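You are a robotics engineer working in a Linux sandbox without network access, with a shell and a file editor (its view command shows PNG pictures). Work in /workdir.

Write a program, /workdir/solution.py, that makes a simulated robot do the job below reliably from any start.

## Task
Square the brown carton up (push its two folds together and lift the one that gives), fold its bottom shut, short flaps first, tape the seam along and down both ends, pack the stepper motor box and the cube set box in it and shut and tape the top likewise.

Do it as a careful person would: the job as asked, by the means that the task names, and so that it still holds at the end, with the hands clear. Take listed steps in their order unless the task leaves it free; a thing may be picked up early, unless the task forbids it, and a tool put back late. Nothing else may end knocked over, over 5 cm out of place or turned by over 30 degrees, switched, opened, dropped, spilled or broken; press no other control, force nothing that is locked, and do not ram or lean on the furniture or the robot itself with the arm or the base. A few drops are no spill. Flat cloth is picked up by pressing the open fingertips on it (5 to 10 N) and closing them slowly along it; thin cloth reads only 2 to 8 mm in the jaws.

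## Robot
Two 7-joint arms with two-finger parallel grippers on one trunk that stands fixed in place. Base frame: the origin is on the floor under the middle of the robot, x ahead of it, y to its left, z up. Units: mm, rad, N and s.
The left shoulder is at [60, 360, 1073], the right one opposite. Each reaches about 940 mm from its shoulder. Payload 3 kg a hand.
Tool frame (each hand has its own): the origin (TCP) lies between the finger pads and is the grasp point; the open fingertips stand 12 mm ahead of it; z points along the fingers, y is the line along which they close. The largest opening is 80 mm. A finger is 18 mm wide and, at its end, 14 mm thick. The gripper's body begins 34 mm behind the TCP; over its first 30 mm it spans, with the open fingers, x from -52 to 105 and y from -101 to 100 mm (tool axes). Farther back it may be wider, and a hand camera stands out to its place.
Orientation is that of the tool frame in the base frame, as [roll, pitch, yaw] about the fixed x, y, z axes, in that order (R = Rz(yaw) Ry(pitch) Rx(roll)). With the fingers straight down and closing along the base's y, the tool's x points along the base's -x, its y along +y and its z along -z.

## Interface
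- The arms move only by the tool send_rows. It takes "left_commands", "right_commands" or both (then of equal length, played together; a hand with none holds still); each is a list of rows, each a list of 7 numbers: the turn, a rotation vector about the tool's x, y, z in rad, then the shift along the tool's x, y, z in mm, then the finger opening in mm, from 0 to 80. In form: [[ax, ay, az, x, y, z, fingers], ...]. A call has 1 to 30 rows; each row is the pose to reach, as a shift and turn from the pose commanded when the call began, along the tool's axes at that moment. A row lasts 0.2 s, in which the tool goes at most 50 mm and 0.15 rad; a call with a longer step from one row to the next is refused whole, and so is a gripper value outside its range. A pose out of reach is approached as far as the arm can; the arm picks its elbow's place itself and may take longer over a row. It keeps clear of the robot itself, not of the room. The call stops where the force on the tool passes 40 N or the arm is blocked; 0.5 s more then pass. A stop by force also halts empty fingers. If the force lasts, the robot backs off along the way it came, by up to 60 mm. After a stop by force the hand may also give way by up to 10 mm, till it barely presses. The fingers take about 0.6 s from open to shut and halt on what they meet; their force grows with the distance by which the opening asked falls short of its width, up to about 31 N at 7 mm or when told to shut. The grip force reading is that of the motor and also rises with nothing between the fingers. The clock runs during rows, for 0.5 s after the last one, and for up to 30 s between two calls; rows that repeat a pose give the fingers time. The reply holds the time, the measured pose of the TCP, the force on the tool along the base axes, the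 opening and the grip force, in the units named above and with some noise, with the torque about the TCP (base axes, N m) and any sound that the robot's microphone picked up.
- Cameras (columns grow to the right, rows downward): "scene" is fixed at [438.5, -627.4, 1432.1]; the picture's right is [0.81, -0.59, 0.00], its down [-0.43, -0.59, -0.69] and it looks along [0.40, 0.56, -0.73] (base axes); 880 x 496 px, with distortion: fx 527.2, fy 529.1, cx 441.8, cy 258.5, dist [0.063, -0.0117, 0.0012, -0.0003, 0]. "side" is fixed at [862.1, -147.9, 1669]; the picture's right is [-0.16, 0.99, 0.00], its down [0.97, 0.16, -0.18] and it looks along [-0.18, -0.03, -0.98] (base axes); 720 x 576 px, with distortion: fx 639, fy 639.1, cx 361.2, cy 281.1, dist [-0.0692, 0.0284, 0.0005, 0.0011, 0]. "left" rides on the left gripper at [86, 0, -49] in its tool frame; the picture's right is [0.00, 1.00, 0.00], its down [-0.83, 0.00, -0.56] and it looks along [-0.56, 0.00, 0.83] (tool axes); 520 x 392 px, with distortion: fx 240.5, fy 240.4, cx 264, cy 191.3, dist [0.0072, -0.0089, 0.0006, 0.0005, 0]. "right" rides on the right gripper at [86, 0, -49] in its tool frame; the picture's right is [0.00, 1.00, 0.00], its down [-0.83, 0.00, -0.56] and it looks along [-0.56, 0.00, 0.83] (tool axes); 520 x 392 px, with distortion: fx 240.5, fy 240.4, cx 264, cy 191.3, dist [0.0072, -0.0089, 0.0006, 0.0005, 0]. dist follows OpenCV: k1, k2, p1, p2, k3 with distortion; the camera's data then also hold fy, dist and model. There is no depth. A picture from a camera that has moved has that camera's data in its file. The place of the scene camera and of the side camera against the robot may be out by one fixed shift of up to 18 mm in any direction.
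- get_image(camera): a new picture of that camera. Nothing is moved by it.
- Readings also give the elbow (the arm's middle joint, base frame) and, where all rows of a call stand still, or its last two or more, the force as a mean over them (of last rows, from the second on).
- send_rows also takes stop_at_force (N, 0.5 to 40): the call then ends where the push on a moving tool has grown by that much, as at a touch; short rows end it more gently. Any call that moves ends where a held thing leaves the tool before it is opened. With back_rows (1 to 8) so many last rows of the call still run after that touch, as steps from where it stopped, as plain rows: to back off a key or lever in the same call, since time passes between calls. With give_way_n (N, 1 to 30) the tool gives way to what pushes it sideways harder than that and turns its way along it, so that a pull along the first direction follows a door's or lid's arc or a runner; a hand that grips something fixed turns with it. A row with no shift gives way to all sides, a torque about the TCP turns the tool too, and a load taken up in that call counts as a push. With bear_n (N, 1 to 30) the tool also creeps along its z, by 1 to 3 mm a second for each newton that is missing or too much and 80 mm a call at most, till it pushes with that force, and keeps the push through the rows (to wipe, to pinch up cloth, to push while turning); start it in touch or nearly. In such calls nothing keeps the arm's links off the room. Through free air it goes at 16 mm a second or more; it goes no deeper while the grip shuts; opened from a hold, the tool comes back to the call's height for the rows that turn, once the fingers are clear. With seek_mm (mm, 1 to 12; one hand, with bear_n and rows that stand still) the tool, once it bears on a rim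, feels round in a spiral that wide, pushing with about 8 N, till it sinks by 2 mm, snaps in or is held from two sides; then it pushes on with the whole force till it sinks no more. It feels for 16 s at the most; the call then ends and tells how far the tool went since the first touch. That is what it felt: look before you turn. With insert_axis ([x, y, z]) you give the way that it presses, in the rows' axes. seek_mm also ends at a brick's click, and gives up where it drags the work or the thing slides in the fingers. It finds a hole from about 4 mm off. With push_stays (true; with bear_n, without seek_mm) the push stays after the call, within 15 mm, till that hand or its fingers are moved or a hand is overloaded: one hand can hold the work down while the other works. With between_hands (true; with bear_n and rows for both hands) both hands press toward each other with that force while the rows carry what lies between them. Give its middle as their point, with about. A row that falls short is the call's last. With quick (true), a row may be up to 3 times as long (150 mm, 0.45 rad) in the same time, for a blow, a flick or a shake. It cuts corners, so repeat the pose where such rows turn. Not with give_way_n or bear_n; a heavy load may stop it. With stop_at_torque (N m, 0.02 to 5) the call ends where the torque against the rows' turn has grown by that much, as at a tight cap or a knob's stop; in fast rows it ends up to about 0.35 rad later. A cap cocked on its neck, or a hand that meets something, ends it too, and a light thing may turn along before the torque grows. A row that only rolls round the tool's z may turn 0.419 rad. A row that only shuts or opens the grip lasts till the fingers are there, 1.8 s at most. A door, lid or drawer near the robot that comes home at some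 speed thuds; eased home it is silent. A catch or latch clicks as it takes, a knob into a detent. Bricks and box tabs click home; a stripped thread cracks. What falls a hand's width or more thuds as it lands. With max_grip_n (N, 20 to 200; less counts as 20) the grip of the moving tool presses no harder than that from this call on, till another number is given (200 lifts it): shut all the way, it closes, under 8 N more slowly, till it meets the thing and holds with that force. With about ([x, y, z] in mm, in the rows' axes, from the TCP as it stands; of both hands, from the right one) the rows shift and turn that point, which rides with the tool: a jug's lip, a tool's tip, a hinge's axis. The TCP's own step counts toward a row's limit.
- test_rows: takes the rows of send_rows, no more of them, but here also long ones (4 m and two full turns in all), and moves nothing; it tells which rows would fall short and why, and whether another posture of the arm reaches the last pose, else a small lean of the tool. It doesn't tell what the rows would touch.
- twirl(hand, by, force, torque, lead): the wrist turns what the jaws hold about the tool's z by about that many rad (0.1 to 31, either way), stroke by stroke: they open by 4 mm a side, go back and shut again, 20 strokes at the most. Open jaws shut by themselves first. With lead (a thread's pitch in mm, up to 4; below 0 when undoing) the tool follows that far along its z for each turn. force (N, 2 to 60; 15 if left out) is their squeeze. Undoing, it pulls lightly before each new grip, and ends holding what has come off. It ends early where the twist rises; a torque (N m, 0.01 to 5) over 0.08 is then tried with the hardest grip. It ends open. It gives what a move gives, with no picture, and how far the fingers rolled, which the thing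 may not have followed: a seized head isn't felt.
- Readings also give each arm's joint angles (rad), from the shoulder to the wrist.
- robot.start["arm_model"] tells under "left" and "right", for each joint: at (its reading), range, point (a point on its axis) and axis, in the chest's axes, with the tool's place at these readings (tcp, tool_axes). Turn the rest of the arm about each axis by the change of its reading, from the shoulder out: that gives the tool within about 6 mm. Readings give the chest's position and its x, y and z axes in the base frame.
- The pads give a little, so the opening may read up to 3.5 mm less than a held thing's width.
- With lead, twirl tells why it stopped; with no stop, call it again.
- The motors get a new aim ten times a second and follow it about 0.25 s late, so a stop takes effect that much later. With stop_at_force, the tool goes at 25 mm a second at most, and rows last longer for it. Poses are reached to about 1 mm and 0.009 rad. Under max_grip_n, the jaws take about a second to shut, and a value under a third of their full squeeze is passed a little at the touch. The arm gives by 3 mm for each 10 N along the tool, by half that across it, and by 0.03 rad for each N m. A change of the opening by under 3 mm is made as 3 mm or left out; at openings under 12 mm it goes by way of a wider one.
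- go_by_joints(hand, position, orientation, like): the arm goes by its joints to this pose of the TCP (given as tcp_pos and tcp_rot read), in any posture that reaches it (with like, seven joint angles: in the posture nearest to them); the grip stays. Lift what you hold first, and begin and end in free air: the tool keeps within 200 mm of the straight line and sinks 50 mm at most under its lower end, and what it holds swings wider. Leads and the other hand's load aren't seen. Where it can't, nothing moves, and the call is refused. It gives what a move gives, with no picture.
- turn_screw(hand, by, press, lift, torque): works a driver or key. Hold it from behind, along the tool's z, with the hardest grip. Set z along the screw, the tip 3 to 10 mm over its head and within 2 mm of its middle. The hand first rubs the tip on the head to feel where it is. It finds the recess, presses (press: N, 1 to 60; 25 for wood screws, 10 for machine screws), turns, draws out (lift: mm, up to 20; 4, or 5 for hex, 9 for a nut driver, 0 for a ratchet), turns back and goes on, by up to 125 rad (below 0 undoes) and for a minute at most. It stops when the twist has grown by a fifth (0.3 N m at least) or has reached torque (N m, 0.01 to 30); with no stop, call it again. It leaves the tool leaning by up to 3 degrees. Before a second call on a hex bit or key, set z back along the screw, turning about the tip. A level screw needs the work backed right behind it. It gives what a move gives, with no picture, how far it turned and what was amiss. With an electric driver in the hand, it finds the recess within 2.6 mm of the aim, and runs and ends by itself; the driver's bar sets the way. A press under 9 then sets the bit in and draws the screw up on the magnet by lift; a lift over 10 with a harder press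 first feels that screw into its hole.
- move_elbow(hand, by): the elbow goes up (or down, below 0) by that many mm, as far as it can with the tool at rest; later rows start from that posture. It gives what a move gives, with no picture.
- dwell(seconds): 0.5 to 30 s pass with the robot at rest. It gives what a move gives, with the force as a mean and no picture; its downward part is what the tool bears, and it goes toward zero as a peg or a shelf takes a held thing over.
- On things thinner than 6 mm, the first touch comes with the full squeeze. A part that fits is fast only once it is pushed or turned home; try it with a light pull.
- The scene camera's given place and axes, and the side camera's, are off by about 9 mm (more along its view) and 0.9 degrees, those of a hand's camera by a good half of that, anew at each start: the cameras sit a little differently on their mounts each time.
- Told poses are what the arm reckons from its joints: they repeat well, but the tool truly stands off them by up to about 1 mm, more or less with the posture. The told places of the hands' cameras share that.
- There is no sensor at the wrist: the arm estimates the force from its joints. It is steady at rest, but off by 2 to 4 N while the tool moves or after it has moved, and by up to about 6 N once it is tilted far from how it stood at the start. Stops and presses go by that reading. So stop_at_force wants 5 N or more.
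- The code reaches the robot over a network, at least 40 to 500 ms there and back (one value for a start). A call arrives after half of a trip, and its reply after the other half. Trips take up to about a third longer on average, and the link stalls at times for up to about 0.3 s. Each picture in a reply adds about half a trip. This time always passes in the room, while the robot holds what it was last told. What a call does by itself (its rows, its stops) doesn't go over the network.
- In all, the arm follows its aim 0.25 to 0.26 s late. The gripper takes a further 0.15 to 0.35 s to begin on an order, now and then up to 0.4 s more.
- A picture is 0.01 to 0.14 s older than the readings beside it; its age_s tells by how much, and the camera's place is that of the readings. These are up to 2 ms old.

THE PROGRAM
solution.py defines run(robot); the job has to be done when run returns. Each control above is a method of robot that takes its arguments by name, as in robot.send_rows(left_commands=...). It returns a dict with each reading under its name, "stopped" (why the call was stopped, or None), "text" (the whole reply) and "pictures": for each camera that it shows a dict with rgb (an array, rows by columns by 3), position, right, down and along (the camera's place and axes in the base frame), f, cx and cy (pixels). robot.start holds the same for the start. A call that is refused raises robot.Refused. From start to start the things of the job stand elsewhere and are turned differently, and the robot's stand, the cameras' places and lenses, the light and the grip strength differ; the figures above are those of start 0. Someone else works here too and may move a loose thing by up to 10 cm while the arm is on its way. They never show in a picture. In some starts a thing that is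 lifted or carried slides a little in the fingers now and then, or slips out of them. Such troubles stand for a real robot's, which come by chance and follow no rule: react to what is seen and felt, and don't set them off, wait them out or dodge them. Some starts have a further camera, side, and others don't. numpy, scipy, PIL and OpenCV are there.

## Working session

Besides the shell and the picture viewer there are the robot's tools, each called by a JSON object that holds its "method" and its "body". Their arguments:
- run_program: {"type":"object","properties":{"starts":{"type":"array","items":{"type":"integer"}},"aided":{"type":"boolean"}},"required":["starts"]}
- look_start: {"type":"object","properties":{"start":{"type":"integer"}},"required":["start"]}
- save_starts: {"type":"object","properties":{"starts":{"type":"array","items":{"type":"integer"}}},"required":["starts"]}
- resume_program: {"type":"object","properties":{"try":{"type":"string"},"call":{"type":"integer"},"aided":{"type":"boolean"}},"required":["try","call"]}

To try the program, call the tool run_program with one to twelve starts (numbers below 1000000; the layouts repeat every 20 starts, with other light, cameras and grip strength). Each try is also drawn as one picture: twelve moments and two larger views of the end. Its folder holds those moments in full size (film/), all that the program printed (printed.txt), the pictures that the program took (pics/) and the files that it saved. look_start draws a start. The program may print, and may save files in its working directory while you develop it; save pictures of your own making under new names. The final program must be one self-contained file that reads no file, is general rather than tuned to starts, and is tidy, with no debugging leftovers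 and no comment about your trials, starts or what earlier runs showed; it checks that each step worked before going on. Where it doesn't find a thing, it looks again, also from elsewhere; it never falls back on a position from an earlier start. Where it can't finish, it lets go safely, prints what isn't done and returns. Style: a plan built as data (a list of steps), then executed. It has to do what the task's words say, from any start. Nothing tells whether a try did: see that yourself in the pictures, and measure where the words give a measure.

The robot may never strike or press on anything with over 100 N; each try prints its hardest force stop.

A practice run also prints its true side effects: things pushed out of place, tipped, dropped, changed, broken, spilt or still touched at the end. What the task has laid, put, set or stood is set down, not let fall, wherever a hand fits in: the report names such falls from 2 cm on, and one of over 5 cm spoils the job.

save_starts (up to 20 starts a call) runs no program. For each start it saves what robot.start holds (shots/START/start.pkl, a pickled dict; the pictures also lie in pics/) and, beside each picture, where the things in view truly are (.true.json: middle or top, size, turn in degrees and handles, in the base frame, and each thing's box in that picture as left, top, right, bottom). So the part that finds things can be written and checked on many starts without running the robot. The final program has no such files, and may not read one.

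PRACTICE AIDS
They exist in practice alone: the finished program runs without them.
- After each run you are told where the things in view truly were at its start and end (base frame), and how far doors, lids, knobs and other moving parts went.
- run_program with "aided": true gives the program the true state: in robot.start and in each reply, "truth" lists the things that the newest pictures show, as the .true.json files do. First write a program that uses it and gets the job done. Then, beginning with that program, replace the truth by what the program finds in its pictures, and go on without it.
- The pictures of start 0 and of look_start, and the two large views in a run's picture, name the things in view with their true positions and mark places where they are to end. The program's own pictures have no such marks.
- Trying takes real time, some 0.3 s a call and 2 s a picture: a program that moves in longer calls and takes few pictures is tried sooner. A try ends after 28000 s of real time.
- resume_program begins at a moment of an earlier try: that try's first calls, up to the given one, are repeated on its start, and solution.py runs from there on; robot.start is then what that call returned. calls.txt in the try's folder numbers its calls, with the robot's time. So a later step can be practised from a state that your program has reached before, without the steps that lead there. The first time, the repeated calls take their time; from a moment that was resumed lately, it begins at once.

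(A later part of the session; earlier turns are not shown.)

```bash
cd /workdir; for f in src/base0.py exp/sq.py exp/up.py exp/fl.py exp/gun.py exp/tn.py; do echo "#### $f"; cat $f; done
```

```text
#### src/base0.py
import time
import numpy as np
import cv2
from scipy.spatial.transform import Rotation as Rot, Slerp

X, Y, Z = np.eye(3)
def unit(v):
    v = np.asarray(v, float); return v / np.linalg.norm(v)
def pose(p, R=np.eye(3)):
    T = np.eye(4); T[:3, :3] = R; T[:3, 3] = p; return T
def rot(axis, deg):
    return Rot.from_rotvec(unit(axis) * np.radians(deg)).as_matrix()
def axes(z, x=None, y=None):
    z = unit(z)
    if x is not None:
        y = unit(np.cross(z, x))
    x = unit(np.cross(y, z))
    return np.column_stack([x, np.cross(z, x), z])
def inv(T): return np.linalg.inv(T)
def about(point, axis, deg):
    R = rot(axis, deg); return pose(np.asarray(point) - R @ point, R)
def blend(A, B, s):
    r = Rot.from_matrix(A[:3, :3].T @ B[:3, :3]).as_rotvec()
    return pose(A[:3, 3] + s * (B[:3, 3] - A[:3, 3]), A[:3, :3] @ Rot.from_rotvec(r * s).as_matrix())
def gap(A, B):
    return np.linalg.norm(A[:3, 3] - B[:3, 3]), Rot.from_matrix(A[:3, :3].T @ B[:3, :3]).magnitude()
DOWN = axes(-Z, x=-X)
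HANDS = ('left', 'right')
N0 = 0

class Slip(Exception): pass
class Bot:
    def __init__(s, robot):
        s.r = robot; s.last = robot.start; s.n = 0
        s.cmd = {h: s.at(h) for h in HANDS}
        s.grip = {h: float(np.clip(s.last[h + '_opening'], 0, 80)) for h in HANDS}
        s.truth = {}; s.log = []; s.n = N0
        s.note(s.last)
    def note(s, rep):
        for t in rep.get('truth', []) or []:
            s.truth[t['name']] = t
    def at(s, h):
        return pose(s.last[h + '_tcp_pos'], Rot.from_euler('xyz', s.last[h + '_tcp_rot']).as_matrix())
    def force(s, h): return np.array(s.last[h + '_contact_force'])
    def q(s, h): return np.array(s.last[h + '_joint angles'])
    def show(s, tag=''):
        r = s.last
        print(f"[{s.n}] {tag}", *[f"{h[0]} F{r[h + '_contact_force']} o{r[h + '_opening']} e{np.round(s.at(h)[:3, 3] - s.cmd[h][:3, 3], 1).tolist()}".replace(', ', ' ') for h in HANDS])
    def rows(s, paths, grips=None, **kw):
        n = max(len(p) for p in paths.values())
        for a in range(0, n, 30):
            args = {}; ends = {}
            for h, p in paths.items():
                seg = [p[min(i, len(p) - 1)] for i in range(a, min(a + 30, n))]
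                Ti = inv(s.cmd[h]); rows = []
                for i, T in enumerate(seg):
                    D = Ti @ T
                    g = (grips or {}).get(h, s.grip[h])
                    if np.ndim(g): g = g[min(a + i, len(g) - 1)]
                    rows.append([*map(float, Rot.from_matrix(D[:3, :3]).as_rotvec()), *map(float, D[:3, 3]), float(g)])
                args[h + '_commands'] = rows; ends[h] = seg[-1]; s.grip[h] = rows[-1][-1]
            rep = s.r.send_rows(**args, **kw); s.n += 1
            s.last = rep; s.note(rep)
            for l in rep['text'].split('\n'):
                if l and not l.startswith(('left_','right_','chest','time','heard','stopped')) and 'joints allow' not in l: print('  !',s.n,l[:200])
            if rep['stopped']:
                for h in paths: s.cmd[h] = s.at(h)
                print('stopped:', rep['stopped'][:90])
                if 'held thing' in rep['stopped']: raise Slip
                if 'stop_at_force' not in kw: raise SystemExit
                return False
            s.cmd.update(ends)
            for h in paths:
                d, a = gap(s.at(h), s.cmd[h])
                if (d > 6 + .6 * np.linalg.norm(s.force(h)) or a > 0.06) or kw.get('bear_n') or kw.get('give_way_n'):
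                    if not kw: print('short', h, round(d, 1), round(a, 3))
                    if kw or 'out of reach' in rep['text']: s.cmd[h] = s.at(h)
        return True
    def move(s, step=40, turn=0.13, grips=None, hold=0, **kw):
        goals = {h: kw.pop(h) for h in HANDS if h in kw}
        goals = {h: (g if isinstance(g, list) else [g]) for h, g in goals.items()}
        m = max(len(g) for g in goals.values())
        cur = {h: s.cmd[h] for h in goals}; paths = {h: [] for h in goals}
        for k in range(m):
            tg = {h: g[min(k, len(g) - 1)] for h, g in goals.items()}
            n = max(1, *[int(np.ceil(max(gap(cur[h], tg[h])[0] / step, gap(cur[h], tg[h])[1] / turn))) for h in goals])
            for h in goals:
                paths[h] += [blend(cur[h], tg[h], (i + 1) / n) for i in range(n)]
            cur = tg
        for h in goals: paths[h] += [paths[h][-1]] * hold
        return s.rows(paths, grips, **kw)
    def jaws(s, n=4, **g):
        kw = {k: g.pop(k) for k in list(g) if k not in HANDS}
        return s.rows({h: [s.cmd[h]] * n for h in g}, g, **kw)
    def joints(s, h, T, like=None):
        kw = {} if like is None else {'like': [float(v) for v in like]}
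        s.last = s.r.go_by_joints(hand=h, position=[float(v) for v in T[:3, 3]], orientation=[float(v) for v in Rot.from_matrix(T[:3, :3]).as_euler('xyz')], **kw); s.n += 1
        s.note(s.last); s.cmd[h] = T if not s.last['stopped'] else s.at(h)
    def dwell(s, t):
        while t > 0:
            s.last = s.r.dwell(seconds=min(t, 30)); s.n += 1; s.note(s.last); t -= 30
    def state(s, *cams):
        s.truth = {}
        for c in cams or ('side',): s.pic(c)
        out = []
        for n, t in s.truth.items():
            if 'now' in t: out.append(''.join(w[0] for w in n.split()[2:]).replace('bbf','kbf').replace('btf','ktf') + '=%d' % t['now'])
            elif n == 'brown carton': out.insert(0, f"{t['centre']} y{t['yaw']} t{t['tilt']}")
        print('   ', *out)
    def pic(s, cam):
        rep = s.r.get_image(camera=cam); s.n += 1; s.note(rep)
        return rep['pictures'][cam]
def look_pose(eye, target, up):
    """Tool pose that puts the hand camera at eye looking at target."""
    Rc = np.column_stack([[0, 1, 0], [-0.8262, 0, -0.5634], [-0.5634, 0, 0.8262]])
    a = unit(np.subtract(target, eye)); r = unit(np.cross(a, up)); d = np.cross(a, r)
    R = np.column_stack([r, d, a]) @ Rc.T
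    return pose(np.asarray(eye) - R @ [86, 0, -49], R)

def tipat(p, R, tip):
    return pose(np.asarray(p) - R @ np.asarray(tip, float), R)
def up(T, d):
    return pose(T[:3, 3] + d * Z, T[:3, :3])
def shift(T, v):
    return pose(T[:3, 3] + np.asarray(v, float), T[:3, :3])
def yawv(deg):
    return rot(Z, deg) @ X
#### exp/sq.py
def lean(out, deg):
    return axes(-Z * np.cos(np.radians(deg)) - out * np.sin(np.radians(deg)), x=out)
TIP = [-9, 0, 12]
def ang(b, cam='right'):
    b.truth={}; b.pic(cam); t=b.truth
    w=t.get('brown carton right wall',t.get('brown carton left wall',{}))
    return w.get('now'), t['brown carton']['tilt'] if 'brown carton' in t else None
def sq(b, c, yaw):
    xc = yawv(yaw); A = c - 100 * xc; B = c + 100 * xc; C = B + 140 * xc
    def d(a): return xc * np.cos(np.radians(a)) + Z * np.sin(np.radians(a))
    RL, RR = lean(-xc, 0), lean(xc, 0)
    L0 = tipat(A - 12 * xc + .7 * Z, RL, TIP); R0 = tipat(C + 12 * xc + .7 * Z, RR, TIP)
    b.move(left=up(L0, 100), right=up(R0, 100), grips={'left': 50, 'right': 50})
    b.move(left=[up(L0,10),L0], right=[up(R0,10),R0], step=20)
    def both(ta, tc, p, ll=0, lr=0, h=0):
        a = B - 200 * d(-ta); cc = B + 140 * d(tc); e = unit(cc - a)
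        return tipat(a + p * e + (.7 + h) * Z + (18*np.sin(np.radians(ll)) if ta < 3 else 0)*Z, lean(-xc, ll), TIP), tipat(cc - p * e + (.7 + h) * Z, lean(xc, lr), TIP)
    def go(*ks, quiet=False, **kw):
        ps=[both(*k) for k in ks]
        b.move(left=[p[0] for p in ps], right=[p[1] for p in ps], hold=2, **kw)
        if not quiet: print(ks[-1], ang(b), b.force('left'), b.force('right'))
    go((0,0,14), (4,0,14), step=3, quiet=True); go((10,0,10), (18,0,5), step=4)
    return both, go, xc, A, B
#### exp/up.py
def square(b, c, yaw, wait=0):
    both, go, xc, A, B = sq(b, np.array([*c, 740.]), yaw)
    go((18,12,3,0,0,2),(20,25,2,5,0,2),(24,36,1,10,0,3),(28,47,0,15,0,3),(32,58,0,20,0,3),(35,70,0,25,5,3),(38,82,0,30,8,3),(40,93,0,36,10,3), step=8)
    if wait: b.r.dwell(seconds=wait); b.n += 1
    go((38,82,0,30,8,3),(33,67,0,28,5,1),(20,70,0,26,5,0),(8,76,0,24,5,0),(0,78,0,22,5,0), step=8)
    b.move(left=[shift(b.cmd['left'],-20*xc+3*Z), shift(b.cmd['left'],-30*xc+200*Z)], right=[shift(b.cmd['right'],40*xc),shift(b.cmd['right'],50*xc+80*Z)], step=20); b.state('right','scene')
def stand(b, goal, gyaw):
    t = b.truth['brown carton']; xc = yawv(t['yaw']); yb = np.cross(xc, Z)
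    edge = np.array(b.truth['brown carton back wall']['centre']) + 116 * yb
    T = pose(edge - 18 * yb, axes(-yb, x=xc))
    b.move(left=shift(b.cmd['left'],[0,120,0]), right=[shift(pose(T[:3,3], b.cmd['right'][:3,:3]), 120*yb+120*xc+60*Z), shift(T, 70 * yb)], grips={'right': 50}); b.show('pre')
    b.move(right=T, step=20); b.jaws(right=0); b.show('grip')
    g = yawv(gyaw); side = np.cross(Z, g)   # where the back wall goes
    F = pose(np.array([*goal, 740 + 231.5 - 18]) + 70 * side + 18 * g, axes(-Z, x=g))
    b.move(right=[up(T, 30), up(blend(T, F, .5), 90), up(F, 30)], step=30); b.state('scene')
    b.move(right=F, step=10); b.show('down'); b.jaws(right=40); b.move(right=up(F, 70)); b.state('scene', 'right')
#### exp/fl.py
def flaps(b,*cams):
    b.truth={}
    for c in cams or ('scene',): b.pic(c)
    t=b.truth; c=t.get('brown carton',{})
    return f"{c.get('centre')} y{c.get('yaw')} t{c.get('tilt')} "+' '.join(n.split()[2][0].replace('b','k')+n.split()[3][0]+'=%d'%t[n]['now'] for n in sorted(t) if 'now' in t[n] and ('top' not in n or abs(t[n]['now'])>3) and n.split()[2:]!=['back','wall'])
def FF(b): return ' '.join(str(np.round(b.last.get(h+'_mean force',b.force(h)),1).tolist()).replace(', ',' ') for h in HANDS)
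C0 = np.array([690, -90, 902.]); U = yawv(-15); V = np.cross(Z, U)
def sc(a): return np.sin(np.radians(a)), np.cos(np.radians(a))
def two(b, P, *ks, tag='', **kw):
    ok = b.move(**{h: [P(h, *k) for k in ks] for h in HANDS}, hold=3, **kw); print(b.n, tag, ks[-1], FF(b), flaps(b)); return ok
OUTL = {'left': V, 'right': -V}; OUTS = {'left': -U, 'right': U}
def splay(h, a, r, dz=0):
    o = OUTL[h]; s, c = sc(a)
    return tipat(C0 + (-10 if h=='left' else 10) * U + 71.6 * o + r * (o * s + Z * c) + 1.6 * (-o * c + Z * s) + dz * Z, axes(-Z, x=o), [9 if a < 90 else -9, 0, 12])
def short(h, a, r, dz=0):
    o = OUTS[h]; s, c = sc(a); ln = 20 if h == 'left' else -7
    return tipat(C0 - 4 * Z + 101.6 * o + r * (-o * s + Z * c) + 1.6 * (o * c + Z * s) + dz * Z, lean(o, ln), [-9 if a <= 90 - ln else 9, 0, 12])
def long(h, v, z, ln=30):
    return tipat(C0 + v * OUTL[h] + z * Z, lean(OUTL[h], ln), [-9, 0, 12])
def hold(u, z, v=0, ln=25): return tipat(C0 + u * U + v * V + z * Z, lean(-U, ln), [9, 0, 12])
def side(u, z, v=50, ln=35): return tipat(C0 + u * U + v * V + z * Z, axes(-Z * sc(ln)[1] - V * sc(ln)[0], x=V), [9, 0, 12])
GG = gun_grip(-46, 0)
def gp(s, z, lam): return gun_at(C0 - s * U + z * Z, -U, lam) @ GG
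np.set_printoptions(suppress=True)
def gs(b, tag, *cams):
    b.truth = {}
    for c in cams: b.pic(c)
    r = b.last; Gc = b.at('right') @ inv(GG); p = (Gc @ [*ROLLER, 1])[:3] - C0; t = b.truth.get('red tape gun', {})
    F = np.array(r.get('right_mean force', r['right_contact_force'])); c = b.truth.get('brown carton', {})
    print(b.n, tag, 'F', np.round([-F @ U, F @ V, F[2]], 1), 'tq', np.round(np.array(r['right_wrist_torque']) @ V, 2), 'o', r['right_opening'], 'rol', np.round([-p @ U, p @ V, p[2]], 1), 'L', r['left_contact_force'],
          *(['dG', np.round(np.array(t['centre']) - Gc[:3, 3])] if t else []), *([c['centre'], c['yaw']] if c else []), *[l for l in r['text'].split('\n') if 'sound' in l or 'hear' in l], *[n for n in b.truth if 'tape' in n and n != 'red tape gun'])
def fold(h, a):
    s, c = sc(a); ln = np.interp(a, [-40, -15, 20, 90], [0, 15, 15, 28])
    if a < -15:
        d = np.interp(a, [-50, -15], [11, 18]); return long(h, 73.2 - 70.5 * s - d * np.tan(np.radians(ln)), 70.5 * c - d, ln)
    r = np.interp(a, [-15, 95], [52, 38]); return long(h, 71.6 - r * s + 1.6 * c, r * c + 1.6 * s, ln)
#### exp/gun.py
ROLLER = np.array([141.5, -50.5, 0])
def gun_grip(gx, pitch):
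    """tool pose in the gun frame"""
    return pose([gx, -17, 0], rot(Y, -pitch) @ DOWN)
def gun_at(roller, travel, lam):
    """gun pose: roller centre, travel direction, lean of the handle toward the travel (deg)"""
    x = -(Z * np.cos(np.radians(lam)) + travel * np.sin(np.radians(lam)))
    z = np.cross(Z, travel)
    R = np.column_stack([x, np.cross(z, x), z])
    return pose(np.asarray(roller) - R @ ROLLER, R)
#### exp/tn.py
def snd(b): return ' '.join(l.replace('heard: ','') for l in b.last['text'].split('\n') if 'hear' in l)
def station(x,y,yaw,z):
    global U,V
    C0[:]=x,y,z; U=yawv(yaw); V=np.cross(Z,U); OUTL.update(left=V,right=-V); OUTS.update(left=-U,right=U)
def clamp(h,p,yaw,psi,v):
    o=yawv(yaw+90)*(1 if h=='left' else -1)
    return tipat(np.asarray(p)+v*o, rot(yawv(yaw+90),psi[0] if h=='left' else psi[1])@lean(o,50),[-9,0,12])
def tumble(b,p0,y0,p1,y1,corners,psi0,first=True):
    psi0=np.array(psi0)
    def go(ks,**kw): b.move(**{h:[clamp(h,*k) for k in ks] for h in HANDS},**kw)
    go([(p0,y0,psi0,100)],grips={'left':28,'right':28}); go([(p0,y0,psi0,80),(p0,y0,psi0,73.2-6)],step=4,hold=3); print(b.n,'clamp',FF(b))
    ks=[]
    for a in range(0,91,10):
        s,c=sc(a); z=740+12-min(-u*s+w*c for u,w in corners); t=a/90
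        ks.append(([*(p0[:2]+(p1[:2]-p0[:2])*t),z],y0+(y1-y0)*t,psi0+a,67.2))
    go(ks[:1],step=4); go(ks[1:],step=15,turn=.09,hold=2); print(b.n,'air',FF(b),flaps(b))
    go([(p1,y1,psi0+90,67.2)],step=3,hold=2); print(b.n,'down',FF(b))
    go([(p1,y1,psi0+90,78)],step=3); go([(p1,y1,psi0+90,100)]); print(b.n,flaps(b))
```

```bash
cd /workdir; for f in exp/e9.py exp/e12.py exp/e13.py exp/e16.py exp/e17.py exp/e19.py exp/e20.py exp/e21.py; do echo "#### $f"; cat $f; done
```

```text
#### exp/e9.py
def run(robot):
    b = Bot(robot)
    both, go, xc, A, B = sq(b, np.array([693., -51, 740]), -97)
    go((18,12,3,0,0,2),(20,25,2,5,0,2),(24,36,1,10,0,3), step=6)
    go((28,47,0,15,0,3),(32,58,0,20,0,3), step=6); b.pic('scene')
    go((35,70,0,25,5,3),(38,82,0,30,8,3), step=6); b.pic('scene')
    go((40,95,0,36,10,3), step=6); b.pic('scene'); b.pic('left')
    go((38,82,0,30,8,3), step=6)
    go((35,70,0,25,5,3), step=6)
    go((20,75,0,20,5,3),(5,88,0,20,5,3), step=6)
    go((0,90,-3,20,5,0), step=6)
    b.move(left=shift(b.cmd['left'],-70*xc+10*Z), right=shift(b.cmd['right'],70*xc), step=10); b.state('right','left','scene')
    b.jaws(n=25,right=50); b.state('scene')
#### exp/e12.py
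def run(robot):
    b = Bot(robot); b.grip={'left':0,'right':0}
    hp={'left':np.array([790,0,898.]),'right':np.array([586,3,898.])}; out={'left':X,'right':-X}
    def P(h,a,r):
        o=out[h]; s,c=np.sin(np.radians(a)),np.cos(np.radians(a))
        return tipat(hp[h]+r*(-o*s+Z*c)+1.6*(o*c+Z*s), axes(-Z,x=o), [-9 if a<=90 else 9,0,12])
    def go(*ks,**kw):
        b.move(**{h:[P(h,*k) for k in ks] for h in HANDS},hold=3,**kw); print(ks[-1],FF(b),flaps(b))
    b.move(left=[shift(b.cmd['left'],[60,100,30]),pose([830,100,1060],axes(-Z,x=X+.01*Y)),up(P('left',-10,55),70)],right=[shift(b.cmd['right'],[-60,-100,30]),pose([560,-100,1060],DOWN),up(P('right',-10,55),70)]); go((-10,55),step=20)
    print(b.q('left'),b.q('right'))
    go((20,55),(45,50),(70,45),(90,36),step=10); go((60,50),(25,55),step=10)
    go((60,50),(90,36),(105,22),(120,28),(135,34),step=8,stop_at_force=20); go((105,22),(90,36),(50,50),step=10)
    go((90,36),(105,22),(135,30),(150,36),step=8,stop_at_force=20); go((165,40),step=3,stop_at_force=15)
    b.move(**{h:up(b.cmd[h],130) for h in HANDS},step=15); print(b.n,flaps(b))
#### exp/e13.py
N0=17
def run(robot):
    b = Bot(robot); b.grip['right']=0
    T=b.cmd['right']; g=-U
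    F = pose(C0 + (231.5 - 18 - 162) * Z - 71 * V + 12 * g, axes(-Z, x=g))
    b.move(right=[up(T, 30), up(blend(T, F, .5), 90), up(F, 30)], step=30)
    b.move(right=F, step=10); b.jaws(right=40); b.move(right=up(F, 50)); print(flaps(b,'scene','right'))
    b.move(**{h:splay(h,-6,55,50) for h in HANDS},grips={'left':50,'right':50})
    two(b,splay,(-6,55),(20,55),(45,55),(60,55),step=10); b.dwell(30); two(b,splay,(30,55),(10,55),step=10)
    two(b,splay,(30,55),(60,55),step=10); b.dwell(60); two(b,splay,(30,55),(10,55),(10,55,50),step=10)
    way={'left':[C0+110*V-60*U+105*Z,C0+60*V-120*U+100*Z],'right':[C0-110*V+60*U+105*Z,C0-60*V+110*U+85*Z]}
    b.move(**{h:[pose(way[h][0],axes(-Z,x=2*OUTL[h]+OUTS[h])),pose(way[h][1],axes(-Z,x=OUTL[h]+2*OUTS[h])),short(h,-10,55,28)] for h in HANDS},grips={'left':0,'right':0})
    two(b,short,(-10,55),step=15)
    two(b,short,(20,55),(45,50),(70,45),(90,36),step=8); two(b,short,(60,50),(25,55),step=10)
    two(b,short,(60,50),(90,36),(105,22),(120,28),(135,34),step=8); two(b,short,(105,22),(90,36),(50,50),step=10)
    two(b,short,(90,36),(105,22),(135,30),step=8); two(b,short,(150,36),(165,40),step=3,stop_at_force=12)
    b.move(**{h:up(b.cmd[h],80) for h in HANDS},step=15); print(b.n,flaps(b))
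#### exp/e16.py
N0=48
def arc(h,a,r):
    s,c=sc(a); return long(h,71.6-r*s+1.6*c,r*c+1.6*s)
def run(robot):
    try: go(robot)
    except SystemExit: pass
def go(robot):
    b = Bot(robot); b.grip={'left':0,'right':0}; C0[:2]=693,-91
    two(b,short,(150,31),(168,32),step=3); b.dwell(25); print(FF(b),flaps(b))
    b.move(**{h:[short(h,130,28),short(h,90,30),short(h,90,30,80)] for h in HANDS},step=15); print(b.n,flaps(b))
    way={'left':[C0+50*V-100*U+100*Z,C0+120*V-50*U+100*Z],'right':[C0-50*V+100*U+95*Z,C0-120*V+50*U+100*Z]}
    b.move(**{h:[pose(way[h][0],axes(-Z,x=OUTL[h]+2*OUTS[h])),pose(way[h][1],axes(-Z,x=2*OUTL[h]+OUTS[h])),long(h,135,80),long(h,125,35)] for h in HANDS},grips={'left':50,'right':50})
    two(b,long,(95,48),(73,58),step=8); two(b,arc,(20,56),(40,52),step=4); two(b,arc,(70,44),(94,40),step=6)
    b.move(**{h:[arc(h,60,44),long(h,80,50),long(h,110,100)] for h in HANDS},step=15); print(b.n,flaps(b,'scene','side'))
    t=b.truth; C0[:2]=((np.array(t['brown carton']['centre'])+t['brown carton back wall']['centre'])/2)[:2]; print(C0)
    G = pose([850, -500, 769], rot(Z, 8))
    b.move(left=[pose(C0+60*V-80*U+100*Z,lean(unit(V-U),25)),hold(-75,75)],right=[pose(C0-250*V+120*Z,DOWN),up(G@GG,150)],grips={'left':40,'right':50})
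    b.move(left=hold(-75,10),right=up(G@GG,40),step=8,hold=2); print(b.n,FF(b),flaps(b))
    b.move(left=hold(-75,-3),right=G@GG,step=4,hold=3); print(b.n,FF(b),flaps(b))
    b.jaws(right=0,n=5)
    b.move(right=[up(G@GG,30),up(G@GG,100),pose([680,-460,1000],DOWN)],step=25)
    b.move(right=[shift(gp(-60,60,0),-200*V),gp(-135,20,0),gp(-135,-60,0)],step=30,hold=3); gs(b,'ready','scene','right'); print(b.q('right'))
    for s in (-118,-114,-110,-106): b.move(right=gp(s,-60,0),step=4,hold=3); gs(b,f's{s}')
    for z in (-50,-30,-6): b.move(right=gp(-108,z,0),step=4,hold=3); gs(b,f'z{z}','scene')
    b.move(right=[gp(-106,4,0),gp(-98,10,0),gp(-85,10,0)],step=4,hold=3); gs(b,'corner','scene','left','right')
    b.move(right=gp(-40,10,0),step=5,hold=3); gs(b,'top','scene')
    b.move(right=gp(10,10,0),step=5,hold=3); gs(b,'top','scene','left','right','side')
#### exp/e17.py
N0=54
def run(robot):
    try: go(robot)
    except SystemExit: pass
def go(robot):
    b = Bot(robot); b.grip={'left':0,'right':0}; C0[:2]=702,-93.5
    way={'left':[C0+50*V-100*U+100*Z,C0+120*V-50*U+100*Z],'right':[C0-50*V+90*U+95*Z,C0-120*V+50*U+100*Z]}
    b.move(**{h:[pose(way[h][0],axes(-Z,x=OUTL[h]+2*OUTS[h])),pose(way[h][1],axes(-Z,x=2*OUTL[h]+OUTS[h])),long(h,135,80,15),long(h,135,35,15)] for h in HANDS},grips={'left':50,'right':50})
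    two(b,fold,(-50,),(-35,),(-25,),(-15,),(0,),step=8); two(b,fold,(20,),(40,),(60,),(80,),(95,),step=6); b.dwell(15)
    b.move(**{h:[fold(h,60),long(h,80,50),long(h,110,100)] for h in HANDS},step=15); print(b.n,flaps(b,'scene','side'))
    t=b.truth; C0[:2]=((np.array(t['brown carton']['centre'])+t['brown carton back wall']['centre'])/2)[:2]; print(C0)
    if t['brown carton back bottom flap']['now']<40: return
    G = pose([850, -500, 769], rot(Z, 8))
    b.move(left=[pose(C0+60*V-80*U+100*Z,lean(unit(V-U),25)),hold(-75,75)],right=[pose(C0-250*V+120*Z,DOWN),up(G@GG,150)],grips={'left':40,'right':50})
    b.move(left=hold(-75,10),right=up(G@GG,40),step=8,hold=2); print(b.n,FF(b),flaps(b))
    b.move(left=hold(-75,-3),right=G@GG,step=4,hold=3); print(b.n,FF(b),flaps(b))
    b.jaws(right=0,n=5)
    b.move(right=[up(G@GG,30),up(G@GG,100),pose([680,-460,1000],DOWN)],step=25)
    b.move(right=[shift(gp(-60,60,0),-200*V),gp(-135,20,0),gp(-135,-60,0)],step=30,hold=3); gs(b,'ready','scene','right'); print(b.q('right'))
    for s in (-118,-114,-110,-106): b.move(right=gp(s,-60,0),step=4,hold=3); gs(b,f's{s}')
    for z in (-50,-30,-6): b.move(right=gp(-108,z,0),step=4,hold=3); gs(b,f'z{z}','scene')
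    b.move(right=[gp(-106,4,0),gp(-98,10,0),gp(-85,10,0)],step=4,hold=3); gs(b,'corner','scene','left','right')
    b.move(right=gp(-40,10,0),step=5,hold=3); gs(b,'top','scene')
    b.move(right=gp(10,10,0),step=5,hold=3); gs(b,'top','scene','left','right','side')
#### exp/e19.py
N0=74
def run(robot):
    try: go(robot)
    except SystemExit: pass
def snd(b): return ' '.join(l.replace('heard: ','') for l in b.last['text'].split('\n') if 'hear' in l)
def go(robot):
    b = Bot(robot); b.grip={'left':40,'right':0}; C0[:2]=703.5,-95
    b.cmd['left']=hold(-75,-3)
    def m(*ks,step=4,q=False):
        b.move(right=[gp(*k) for k in ks],step=step,hold=2); r=b.last
        Gc = b.at('right') @ inv(GG); p = (Gc @ [*ROLLER, 1])[:3] - C0
        if not q or snd(b): print(b.n,*np.round(ks[-1],1),'|%.1f %.1f'%(-p@U,p[2]),'tq%.2f Fz%.1f o%.1f'%(np.array(r['right_wrist_torque'])@V,r['right_contact_force'][2],r['right_opening']),snd(b))
        if r['right_opening']>23.5: raise SystemExit
        return snd(b)
    got=None
    for s in (-111,-110,-109,-108,-106):
        m((-126,-50,0),q=True); m((s,-50,0),q=True)
        for z in (-45,-40,-35,-30,-25):
            if m((s,z,0),q=z!=-25): got=s
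        if got: break
    if not got: return
    s=got
    for z in (-20,-15,-10,-5): m((s,z,0))
    b.pic('scene')
    m((s,0,0)); m((s,4,0)); m((s+1,8,0)); m((s+2,11,0)); m((s+4,13,0)); m((s+7,14.5,0))
    b.pic('scene')
    m((-96,14.5,0)); m((-92,14.5,0))
    for z in (13.5,12.5,11.5,10.5): 
        if m((-91,z,0)): break
    for s in (-85,-80,-75,-70,-65,-60,-55,-50,-45,-40): m((s,z,0))
    b.state('scene')
#### exp/e20.py
N0=136
def run(robot):
    try: go(robot)
    except SystemExit: pass
def snd(b): return ' '.join(l.replace('heard: ','') for l in b.last['text'].split('\n') if 'hear' in l)
def go(robot):
    b = Bot(robot); b.grip={'left':40,'right':0}; C0[:2]=703.5,-94
    b.cmd['left']=hold(-75,-3)
    def m(*ks,step=4,q=False):
        b.move(right=[gp(*k) for k in ks],step=step,turn=.06,hold=2); r=b.last
        Gc = b.at('right') @ inv(GG); p = (Gc @ [*ROLLER, 1])[:3] - C0
        if not q or snd(b): print(b.n,*np.round(ks[-1],1),'|%.1f %.1f'%(-p@U,p[2]),'tq%.2f Fs%.1f Fz%.1f o%.1f'%(np.array(r['right_wrist_torque'])@V,-b.force('right')@U,r['right_contact_force'][2],r['right_opening']),snd(b))
        if r['right_opening']>23.5: raise SystemExit
        return snd(b)
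    m((-40,11.5,0)); m((-25,11.5,0)); m((-10,11.5,0))
    b.move(left=[hold(-75,8),hold(-85,40,10)],step=10); print(flaps(b))
    b.move(left=[side(-60,60,100,40),side(0,30,70,40),side(0,8,58,40)],step=25)
    b.move(left=side(0,-1,58,40),step=3,hold=3); print(b.n,FF(b),flaps(b))
    for s,l in ((5,10),(20,20),(35,30),(50,40),(65,50),(80,60),(92,60)): m((s,11.5,l))
    print(flaps(b,'scene'),b.q('right'))
    for k in ((98,12,60),(104,10,70),(109,6,80),(112,0,90),(113,-8,90),(113,-20,90),(113,-35,90),(113,-50,90)): m(k)
    b.pic('scene');b.pic('right'); print(b.q('right'))
    for l in (70,55,45,35,25):
        if 'snap' in m((114,-50,l)): break
    b.pic('scene')
    for s in (120,130,145,160): m((s,-50,l))
    b.move(left=side(0,60,90,40)); print(flaps(b,'scene','left','side'))
#### exp/e21.py
N0=175
def run(robot):
    try: go(robot)
    except SystemExit: pass
def go(robot):
    b = Bot(robot); b.grip={'left':40,'right':0}; C0[:2]=703.5,-94
    G = pose([850, -500, 769], rot(Z, 8))
    b.move(left=side(0,120,200,40),right=[gp(150,40,25),shift(gp(60,60,0),-200*V),pose([680,-460,1000],DOWN),up(G@GG,100),up(G@GG,15)],step=30)
    b.move(right=up(G@GG,.5),step=3,hold=3); print(FF(b)); b.jaws(right=50); b.move(right=up(G@GG,120)); b.state('right'); print(b.truth.get('red tape gun'))
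    p0=np.array([706.5,-93,858.6]); p1=np.array([695,-45,843.2])
    b.move(**{h:up(clamp(h,p0,-12,(-55,-35),130),60) for h in HANDS})
    tumble(b,p0,-12,p1,-4,[(u,w) for u in (-103.2,103.2) for w in (45,-118.6)],(-55,-35))
    p1=p1-25*yawv(-4)
    b.move(**{h:clamp(h,p1,-4,(-15,0),110) for h in HANDS})
    tumble(b,p1,-4,np.array([685,-40,740+70.]),-15,[(u,w) for u in (70,-93.6) for w in (103.2,-103.2)],(-60,-52))
    b.move(**{h:up(clamp(h,[685,-40,810],-15,(10,20),110),120) for h in HANDS}); print(flaps(b,'scene','side'),b.q('left'),b.q('right'))
```

```bash
cd /workdir; for f in exp/e22.py exp/e24.py exp/e25.py exp/e30.py dry.py src/kin.py dev/off.py mk.sh tmp/lay.py; do echo "#### $f"; cat $f; done
```

```text
#### exp/e22.py
N0=214
def run(robot):
    try: go(robot)
    except SystemExit: pass
def thing(b,n,cam='scene'):
    b.pic(cam); t=b.truth[n]; return np.array(t['centre'],float),t['yaw'],t['tilt']
def go(robot):
    b = Bot(robot); b.grip={'left':28,'right':28}; station(686,-40.5,-15.5,833.6)
    b.grip['left']=14; T=pose([806,171,765],axes(-Z,x=yawv(57))); T2=pose([810,190,765.5],axes(-Z,x=Y))
    b.move(left=[up(T,50)],grips={'left':78},hold=4); b.move(left=T,step=10); b.jaws(left=0); b.move(left=[up(T,40),up(T2,40),up(T2,5)],step=20); b.move(left=T2,step=3); b.jaws(left=78); b.move(left=up(T2,220))
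    b.move(**{h:splay(h,-6,55,50) for h in HANDS},grips={'left':50,'right':50})
    two(b,splay,(-6,55),(20,55),(45,55),(72,55),step=10); two(b,splay,(30,55),(10,55),(10,55,60),step=10)
    b.move(right=pose([600,-330,1050],DOWN))
    c,yaw,_=thing(b,'cube set box'); e=yawv(yaw); e=e if e[1]<0 else -e
    T=tipat(c-26*e+3*Z,lean(-e,18),[0,0,12])
    b.move(left=[pose([780,220,980],T[:3,:3]),up(T,60)],grips={'left':78}); b.pic('left'); b.move(left=T,step=10); b.jaws(left=0,n=5); b.move(left=up(T,40),step=15,hold=3); print('cube',FF(b),b.last['left_opening'])
    D=lambda u,z,s=-1:pose(C0+u*U+(z-C0[2])*Z,axes(-Z,x=s*U))
    b.move(left=[up(T,220),D(17,990),D(17,900)],hold=3); print(FF(b),thing(b,'cube set box'))
    for z in (860,830,815,806): b.move(left=D(17,z),step=6,hold=3); print(z,FF(b),flaps(b))
    b.pic('left'); print(thing(b,'cube set box','left'))
    b.jaws(left=75); b.move(left=[D(17,860),D(17,990)],step=15); print(flaps(b),thing(b,'cube set box','left'))
    c,yaw,_=thing(b,'stepper motor box'); e=yawv(yaw); e=e if e[1]>0 else -e
    T=pose(c+5*e+24*Z,axes(-Z,x=e))
    b.move(left=[up(T,200),up(T,50)],grips={'left':75}); b.move(left=T,step=10,hold=3); print(FF(b)); b.jaws(left=0,n=5); b.move(left=up(T,40),step=15,hold=3); print('stepper',FF(b),b.last['left_opening'])
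    b.move(left=[up(T,200),D(-38,990,1),D(-38,880,1)],hold=3)
    for z in (830,810,803): b.move(left=D(-38,z,1),step=6,hold=3); print(z,FF(b),flaps(b))
    b.jaws(left=70); b.move(left=[D(-38,860,1),D(-38,990,1)],step=15); print(flaps(b),thing(b,'stepper motor box','left'),b.q('left'))
    b.move(left=[pose(C0+40*V-60*U+160*Z,axes(-Z,x=V)),short('left',-10,55,80)],right=[pose(C0-160*V+100*U+180*Z,axes(-Z,x=-V)),short('right',-10,55,80)],grips={'left':0,'right':0}); b.pic('side')
    two(b,short,(-10,55),step=15); two(b,short,(20,55),(45,50),(70,45),(90,40),(108,36),step=8)
    b.move(**{h:[short(h,80,40),short(h,50,45),short(h,50,45,70)] for h in HANDS},step=15); print(b.n,flaps(b))
    def mid(z,v=52): return tipat(C0+v*V+z*Z,axes(-Z,x=V),[0,0,12])
    b.move(left=[pose(C0+50*V-70*U+120*Z,axes(-Z,x=V-U)),mid(100),mid(70)],right=[pose(C0-70*V+90*U+115*Z,axes(-Z,x=U-V)),long('right',150,100,15),long('right',150,30,15)],grips={'left':80,'right':50})
    for z in (0,-20,-25,-29): b.move(left=mid(z),step=6,hold=3); print(b.n,z,FF(b),flaps(b))
    b.move(right=[fold('right',a) for a in (-60,-50,-35,-25,-15,0,20,40,60,80,95)],step=7,hold=3); print(b.n,FF(b),flaps(b))
    b.move(left=[mid(100),long('left',150,100,15),long('left',150,30,15)],grips={'left':50},step=20); print(b.n,FF(b),flaps(b))
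    b.move(left=[fold('left',a) for a in (-60,-50,-35,-25,-15,0,20,40,60,80,95)],step=7,hold=3); print(b.n,FF(b),flaps(b))
    b.move(**{h:[fold(h,60),long(h,80,50),long(h,110,100)] for h in HANDS},step=15); print(b.n,flaps(b,'scene','side'))
#### exp/e24.py
N0=204
def run(robot):
    try: go(robot)
    except SystemExit: pass
def thing(b,n,cam='scene'):
    b.pic(cam); t=b.truth[n]; return np.array(t['centre'],float),t['yaw'],t['tilt']
def go(robot):
    b = Bot(robot); b.grip={'left':50,'right':50}; station(685,-40,-15.5,833.6)
    b.move(**{h:splay(h,-6,55,60) for h in HANDS},grips={'left':50,'right':50})
    two(b,splay,(-6,55),(20,55),(45,55),(72,55),step=10); two(b,splay,(30,55),(10,55),(10,55,70),step=10)
    b.move(right=pose([600,-330,1050],DOWN))
    D=lambda u,z,s=-1:pose(C0+u*U+(z-C0[2])*Z,axes(-Z,x=s*U))
    for name,off,h,ln,u,s in (('stepper motor box',5,12,0,-38,1),):
      for k in range(3):
        try:
            c,yaw,_=thing(b,name); e=yawv(yaw); e=e if e[1]>0 else -e
            T=tipat(c+off*e+h*Z,lean(e,ln),[0,0,12])
            b.move(left=[pose([750,220,990],T[:3,:3]),up(T,60)],grips={'left':78}); b.move(left=T,step=10); b.jaws(left=0,n=5)
            b.move(left=[up(T,40),up(T,220),D(u,990,s),D(u,850,s)],hold=3)
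            for z in (810,798,789):
                b.move(left=D(u,z,s),step=6,hold=3); print(z,b.at('left')[2,3],FF(b),b.last['left_wrist_torque'],flaps(b)[-70:],thing(b,name)[0])
            b.jaws(left=70); b.move(left=[D(u,860,s),D(u,990,s)],step=15); print(thing(b,name,'left')); break
        except Slip: b.move(left=up(b.cmd['left'],990-b.cmd['left'][2,3]),grips={'left':78})
    b.move(left=[pose(C0+40*V-60*U+160*Z,axes(-Z,x=V)),short('left',-10,55,80)],right=[pose(C0-160*V+100*U+180*Z,axes(-Z,x=-V)),short('right',-10,55,80)],grips={'left':0,'right':0})
    two(b,short,(-10,55),step=15); print(b.q('left'),b.q('right'))
    for k in ((20,55),(45,50),(70,45),(90,40),(108,36)):
        two(b,short,k,step=8)
        if gap(b.at('right'),short('right',*k))[0]>10: print([np.round(b.at(h)[:3,3]-short(h,*k)[:3,3],1) for h in HANDS],b.q('left'),b.q('right')); b.pic('left'); b.pic('right'); b.pic('side'); return
    b.move(**{h:[short(h,80,40),short(h,50,45),short(h,50,45,70)] for h in HANDS},step=15); print(b.n,flaps(b))
    def mid(z,v=52): return tipat(C0+v*V+z*Z,axes(-Z,x=V),[0,0,12])
    b.move(left=[pose(C0+50*V-70*U+120*Z,axes(-Z,x=V-U)),mid(100),mid(70)],right=[pose(C0-70*V+90*U+115*Z,axes(-Z,x=U-V)),long('right',150,100,0),long('right',150,25,0)],grips={'left':80,'right':50})
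    for z in (0,-25,-32,-38): b.move(left=mid(z),step=6,hold=3); print(b.n,z,FF(b),flaps(b))
    b.move(right=[fold('right',a) for a in (-60,-50,-40,-32,-25,-15,0,20,40,60,80,95)],step=7,hold=3); print(b.n,FF(b),flaps(b))
    b.move(left=[mid(100),long('left',150,100,0),long('left',150,25,0)],grips={'left':50},step=20); print(b.n,FF(b),flaps(b))
    b.move(left=[fold('left',a) for a in (-60,-50,-40,-32,-25,-15,0,20,40,60,80,95)],step=7,hold=3); print(b.n,FF(b),flaps(b))
    b.move(**{h:[fold(h,60),long(h,80,50),long(h,110,100)] for h in HANDS},step=15); print(b.n,flaps(b,'scene','side'))
#### exp/e25.py
N0=204
def short2(h,a,r,ln,tl,v):
    o=OUTS[h]; s,c=sc(a); g=1 if h=='left' else -1
    return tipat(C0-4*Z+101.6*o+r*(-o*s+Z*c)+1.6*(o*c+Z*s)+g*v*V,rot(U,-g*tl)@lean(o,ln),[-9 if a<=90-ln else 9,0,12])
def test(b,**P):
    args={h+'_commands':[[*map(float,Rot.from_matrix((inv(b.cmd[h])@T)[:3,:3]).as_rotvec()),*map(float,(inv(b.cmd[h])@T)[:3,3]),0.] for T in p] for h,p in P.items()}
    return b.r.test_rows(**args)
def run(robot):
    b = Bot(robot); b.grip={'left':50,'right':50}; station(685,-40,-15.5,833.6+100)
    b.move(**{h:splay(h,-6,55,0) for h in HANDS},grips={'left':50,'right':50})
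    b.move(left=[pose(C0+40*V-60*U+100*Z,axes(-Z,x=V)),short('left',-10,55,0)],right=[pose(C0-160*V+100*U+100*Z,axes(-Z,x=-V)),short('right',-10,55,0)],grips={'left':0,'right':0})
    ks=((-10,55),(20,55),(45,50),(70,45),(90,40),(108,36),(150,31))
    for reset in (0,1):
      if reset:
        b.joints('right',b.cmd['right'],like=[.3,.8,.1,1.2,0,1.1,-2.6]); 
      print(b.q('left'),b.q('right'))
      for y in (-40,-90):
        for L,R in (((20,0,0),(-7,0,0)),((20,0,0),(0,0,0)),((30,0,0),(-7,0,0)),((30,15,0),(-7,0,0)),((20,15,15),(-7,10,15)),((30,15,15),(-7,10,15)),((40,0,0),(-7,0,0))):
            station(685,y,-15.5,833.6)
            r=test(b,left=[short2('left',*k,*L) for k in ks],right=[short2('right',*k,*R) for k in ks])
            print(y,L,R,r['text'][:170].replace('\n','|'))
    print({k:v for k,v in r.items()})
#### exp/e30.py
import json
def orbit(c, aim, az, el, d):
    e = yawv(az) * np.cos(np.radians(el)) + Z * np.sin(np.radians(el))
    return look_pose(c + d * e, aim, -Z)
def run(robot):
    b = Bot(robot); out = []
    def snap():
        for h in HANDS:
            b.pic(h); out.append((b.n, h, b.at(h).tolist(), list(b.truth.values())))
    b.move(left=look_pose([470, 230, 1190], [740, 130, 740], -X), right=look_pose([470, -330, 1190], [740, -400, 740], -X), hold=2); snap()
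    t = b.truth.get('brown carton'); 
    if t is None: print(list(b.truth)); c = np.array([730, -150, 745.])
    else: c = np.array(t['centre']) + 70 * yawv(t['yaw'])
    cl = np.array([690, max(c[1], -60), 745]); cr = np.array([min(c[0], 730), c[1], 745])
    L = [(145, 55, 420), (125, 70, 400), (120, 55, 280), (85, 52, 340), (105, 38, 400)]
    R = [(-135, 55, 420), (-115, 38, 400), (-85, 52, 340), (-110, 74, 400), (-125, 56, 280)]
    for l, r in zip(L, R):
        b.move(left=orbit(cl, (cl + c) / 2, *l), right=orbit(cr, c, *r), hold=2); snap()
    json.dump(out, open('log.json', 'w')); open('log.txt', 'w').write('x'); np.save('log.npy', np.zeros(3))
    print(b.last['time'])
#### dry.py
"""kinematic dry run: python dry.py [runs/X call]"""
import sys,pickle,json,os
exec(open('/workdir/loc.py').read())
def segd(a,b,c,d):
    s=np.linspace(0,1,12); A=a+s[:,None]*(b-a); B=c+s[:,None]*(d-c)
    return np.linalg.norm(A[:,None]-B[None],axis=2).min()
def caps(h,q):
    T,P,A=ARM[h].forward(q); z=T[:3,2]; p=T[:3,3]; y=T[:3,1]; x=T[:3,0]
    return {'up':(P[1],P[3],65),'fore':(P[3],P[5],58),'wr':(P[5],p-210*z,52),'l7':(p-230*z,p-130*z,46),'hand':(p-68*z-72*y,p-68*z+72*y,32),'cam':(p-65*z-35*x,p-65*z+88*x,20),'fin':(p-30*z,p,16)}
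def armgap(ql,qr):
    L,R=caps('left',ql),caps('right',qr)
    return min((round(float(segd(a[0],a[1],b[0],b[1])-a[2]-b[2])),i,j) for i,a in L.items() for j,b in R.items())
class Fake:
    class Refused(Exception): pass
    def __init__(s,start,verbose=False):
        s.q={h:np.array(start[h+'_joint angles']) for h in HANDS}; s.o={h:start[h+'_opening'] for h in HANDS}
        s.T={h:pose(start[h+'_tcp_pos'],Rot.from_euler('xyz',start[h+'_tcp_rot']).as_matrix()) for h in HANDS}
        s.start={**S,**start}; s.n=0; s.verbose=verbose; s.fake=True
    def rep(s):
        r={'stopped':None,'text':'','pictures':{}}
        for h in HANDS: r.update({h+'_tcp_pos':s.T[h][:3,3].tolist(),h+'_tcp_rot':Rot.from_matrix(s.T[h][:3,:3]).as_euler('xyz').tolist(),h+'_contact_force':[0,0,0],h+'_wrist_torque':[0,0,0],h+'_opening':s.o[h],h+'_grasp_force':0,h+'_joint angles':s.q[h].tolist()})
        return r
    def send_rows(s,left_commands=None,right_commands=None,**kw):
        s.n+=1; C={h:c for h,c in zip(HANDS,(left_commands,right_commands)) if c}; T0=dict(s.T); bad={}; g=(999,); m={h:9 for h in C}
        for i in range(len(next(iter(C.values())))):
            for h,c in C.items():
                r=c[i]; T=T0[h]@pose(r[3:6],Rot.from_rotvec(r[:3]).as_matrix()); d,a=gap(T,s.T[h])
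                if d>50.01 or a>.1501: print('STEP',s.n,h,i,d,a)
                s.T[h]=T; s.o[h]=r[6]; q,ok=ARM[h].solve(T,s.q[h],pull=.3); s.q[h]=q
                lo,hi=ARM[h].range.T; mm=np.minimum(q-np.r_[lo[:3],.8,lo[4:]],hi-q); m[h]=min(m[h],mm.min())
                if not ok: bad.setdefault(h,[]).append(i)
            g=min(g,armgap(s.q['left'],s.q['right']))
        if bad or g[0]<25 or s.verbose or min(m.values())<.08: print(f'  #{s.n}','BAD' if bad else '',{h:(b[0],b[-1]) for h,b in bad.items()},g,*[f'{h[0]} m{m[h]:.2f} {s.T[h][:3,3].round()} {s.q[h].round(1)}' for h in C])
        return s.rep()
    def go_by_joints(s,hand,position,orientation,like=None):
        s.n+=1; T=pose(position,Rot.from_euler('xyz',orientation).as_matrix()); s.T[hand]=T
        s.q[hand],ok=ARM[hand].solve(T,s.q[hand] if like is None else like,steps=100,pull=.3); print('  joints',hand,ok,s.q[hand]); return s.rep()
    def test_rows(s,**k): return {'text':'every row is in reach','stopped':None}
    def dwell(s,seconds): s.n+=1; return s.rep()
    def get_image(s,camera): s.n+=1; return {'stopped':None,'pictures':{camera:None},'truth':eval(os.environ.get('TRUTH','[]'))}
if __name__=='__main__':
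    a=[x for x in sys.argv[1:] if x!='-v']
    st=S if not a else [r for r in json.load(open(a[0]+'/log.json')) if r['n']<=int(a[1])][-1] if len(a)>1 else pickle.load(open(a[0],'rb'))
    g={}; exec(open(os.environ.get('SOL','/workdir/solution.py')).read(),g); f=Fake(st,'-v' in sys.argv); g['run'](f); pickle.dump(f.rep(),open('tmp/end.pkl','wb'))
#### src/kin.py
class Arm:
    """Kinematics of one arm, from the model that the robot gives."""

    def __init__(self, start, hand):
        m = start['arm_model'][hand]
        chest = np.array(start['chest position'])
        self.q0 = np.array(m['at']); self.range = np.array(m['range'])
        self.points = np.array(m['point']) + chest
        self.axes = np.array([unit(a) for a in m['axis']])
        self.tool = pose(np.array(m['tcp']) + chest, Rot.from_matrix(np.array(m['tool_axes']).T).as_matrix())
        self.K = np.array([np.cross(np.eye(3), a) for a in self.axes]); self.K2 = self.K @ self.K

    def forward(self, q):
        d = (q - self.q0)[:, None, None]
        turns = np.eye(3) + np.sin(d) * self.K + (1 - np.cos(d)) * self.K2
        R, t = np.eye(3), np.zeros(3); P, A = np.empty((7, 3)), np.empty((7, 3))
        for i in range(7):
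            P[i], A[i] = R @ self.points[i] + t, R @ self.axes[i]
            R = R @ turns[i]; t = P[i] - R @ self.points[i]
        return pose(t, R) @ self.tool, P, A

    def solve(self, T, q, steps=30, pull=0.0):
        q = np.array(q, float); lo, hi = self.range.T.copy(); lo[3] = 0.8
        for _ in range(steps):
            F, P, A = self.forward(q)
            e = np.r_[(T[:3, 3] - F[:3, 3]) / 300, Rot.from_matrix(T[:3, :3] @ F[:3, :3].T).as_rotvec()]
            if np.abs(e).max() < 1e-3: break
            J = np.vstack([np.cross(A, F[:3, 3] - P).T / 300, A.T])
            free = np.ones(7)
            for _ in range(3):
                Jf = J * free; Ji = Jf.T @ np.linalg.inv(Jf @ Jf.T + 1e-3 * np.eye(6))
                dq = Ji @ e
                if pull: dq += pull * free * ((np.eye(7) - Ji @ Jf) @ ((((lo + hi) / 2 - q) / (hi - lo) * 2) ** 3 - .25 * q * [0, 0, 1, 0, .3, 0, 0]))
                stuck = ((q <= lo + 1e-6) & (dq < 0)) | ((q >= hi - 1e-6) & (dq > 0))
                if not stuck.any(): break
                free[stuck] = 0
            q = np.clip(q + dq * min(1, 0.3 / (np.abs(dq).max() + 1e-9)), lo, hi)
        return q, np.abs(e).max() < 5e-3
#### dev/off.py
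"""offline helpers on the final program's parts"""
import json,glob,pickle,time,sys
from PIL import Image
for f in sorted(glob.glob('/workdir/fin/[abc]_*.py')): exec(open(f).read())
np.set_printoptions(precision=2,suppress=True,linewidth=170)
def loadp(path):
    p=json.load(open(path.replace('.png','.json'))); p['rgb']=np.array(Image.open(path).convert('RGB')); return p
def toolof(p):
    R=np.column_stack([p['right'],p['down'],p['along']])@CAMERA_AXES.T; return pose(np.array(p['position'])-R@CAMERA_PLACE,R)
def mkview(path,cams,opening=80):
    p=loadp(path); v=View(p,cams['left' if 'left' in path else 'right'],toolof(p),opening); v.rgb=cv2.undistort(p['rgb'],v.lens,np.array(p['dist'])); v.name=path; return v
def draw(v,parts,col=(255,0,255),sc=2,img=None):
    im=cv2.resize(v.rgb,None,fx=sc,fy=sc,interpolation=cv2.INTER_CUBIC) if img is None else img
    for part in parts:
        c=np.clip(v.project(part),-3000,3000); cv2.polylines(im,[cv2.convexHull(np.round(((c+.5)*sc-.5)*8).astype(np.int32))],True,col,1,cv2.LINE_AA,3)
    return im
def grid(name,ims,cols):
    h=max(i.shape[0] for i in ims); w=max(i.shape[1] for i in ims); W=np.zeros((h*-(-len(ims)//cols),w*cols,3),np.uint8)
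    for k,i in enumerate(ims):
        if i.ndim==2: i=np.dstack([np.clip(i*255,0,255).astype(np.uint8)]*3)
        W[k//cols*h:k//cols*h+i.shape[0],k%cols*w:k%cols*w+i.shape[1]]=i
    Image.fromarray(W).save(name)
#### mk.sh
#!/bin/bash
cat "$@" > /workdir/solution.py
#### tmp/lay.py
exec(open('loc.py').read())
import glob
ims=[]
for s in range(20):
    p=load(glob.glob(f'shots/{s}/pics/*_side.png')[0]); q=load(glob.glob(f'shots/{s}/pics/*_scene.png')[0])
    a=ortho(p,[0,0,740],-Y,X,(-450,700),(400,1150),3,grid=0); c=ortho(q,[0,0,740],-Y,X,(-450,700),(400,1150),3,grid=0)
    a=np.where((a.sum(2)==0)[...,None],c,a).copy()
    for x in (500,600,700,800): cv2.line(a,(0,int((1150-x)/3)),(12,int((1150-x)/3)),(255,0,0),1)
    cv2.line(a,(0,int((1150-600)/3)),(400,int((1150-600)/3)),(0,255,255),1); cv2.line(a,(150,0),(150,300),(0,255,255),1)
    for y in (360,-360): cv2.circle(a,(int((450-y)/3),int((1150-60)/3)),int(785/3),(255,0,255),1)
    cv2.putText(a,str(s),(5,20),0,.7,(255,0,0),2); ims.append(a)
save('tmp/m.png',ims,5)
```

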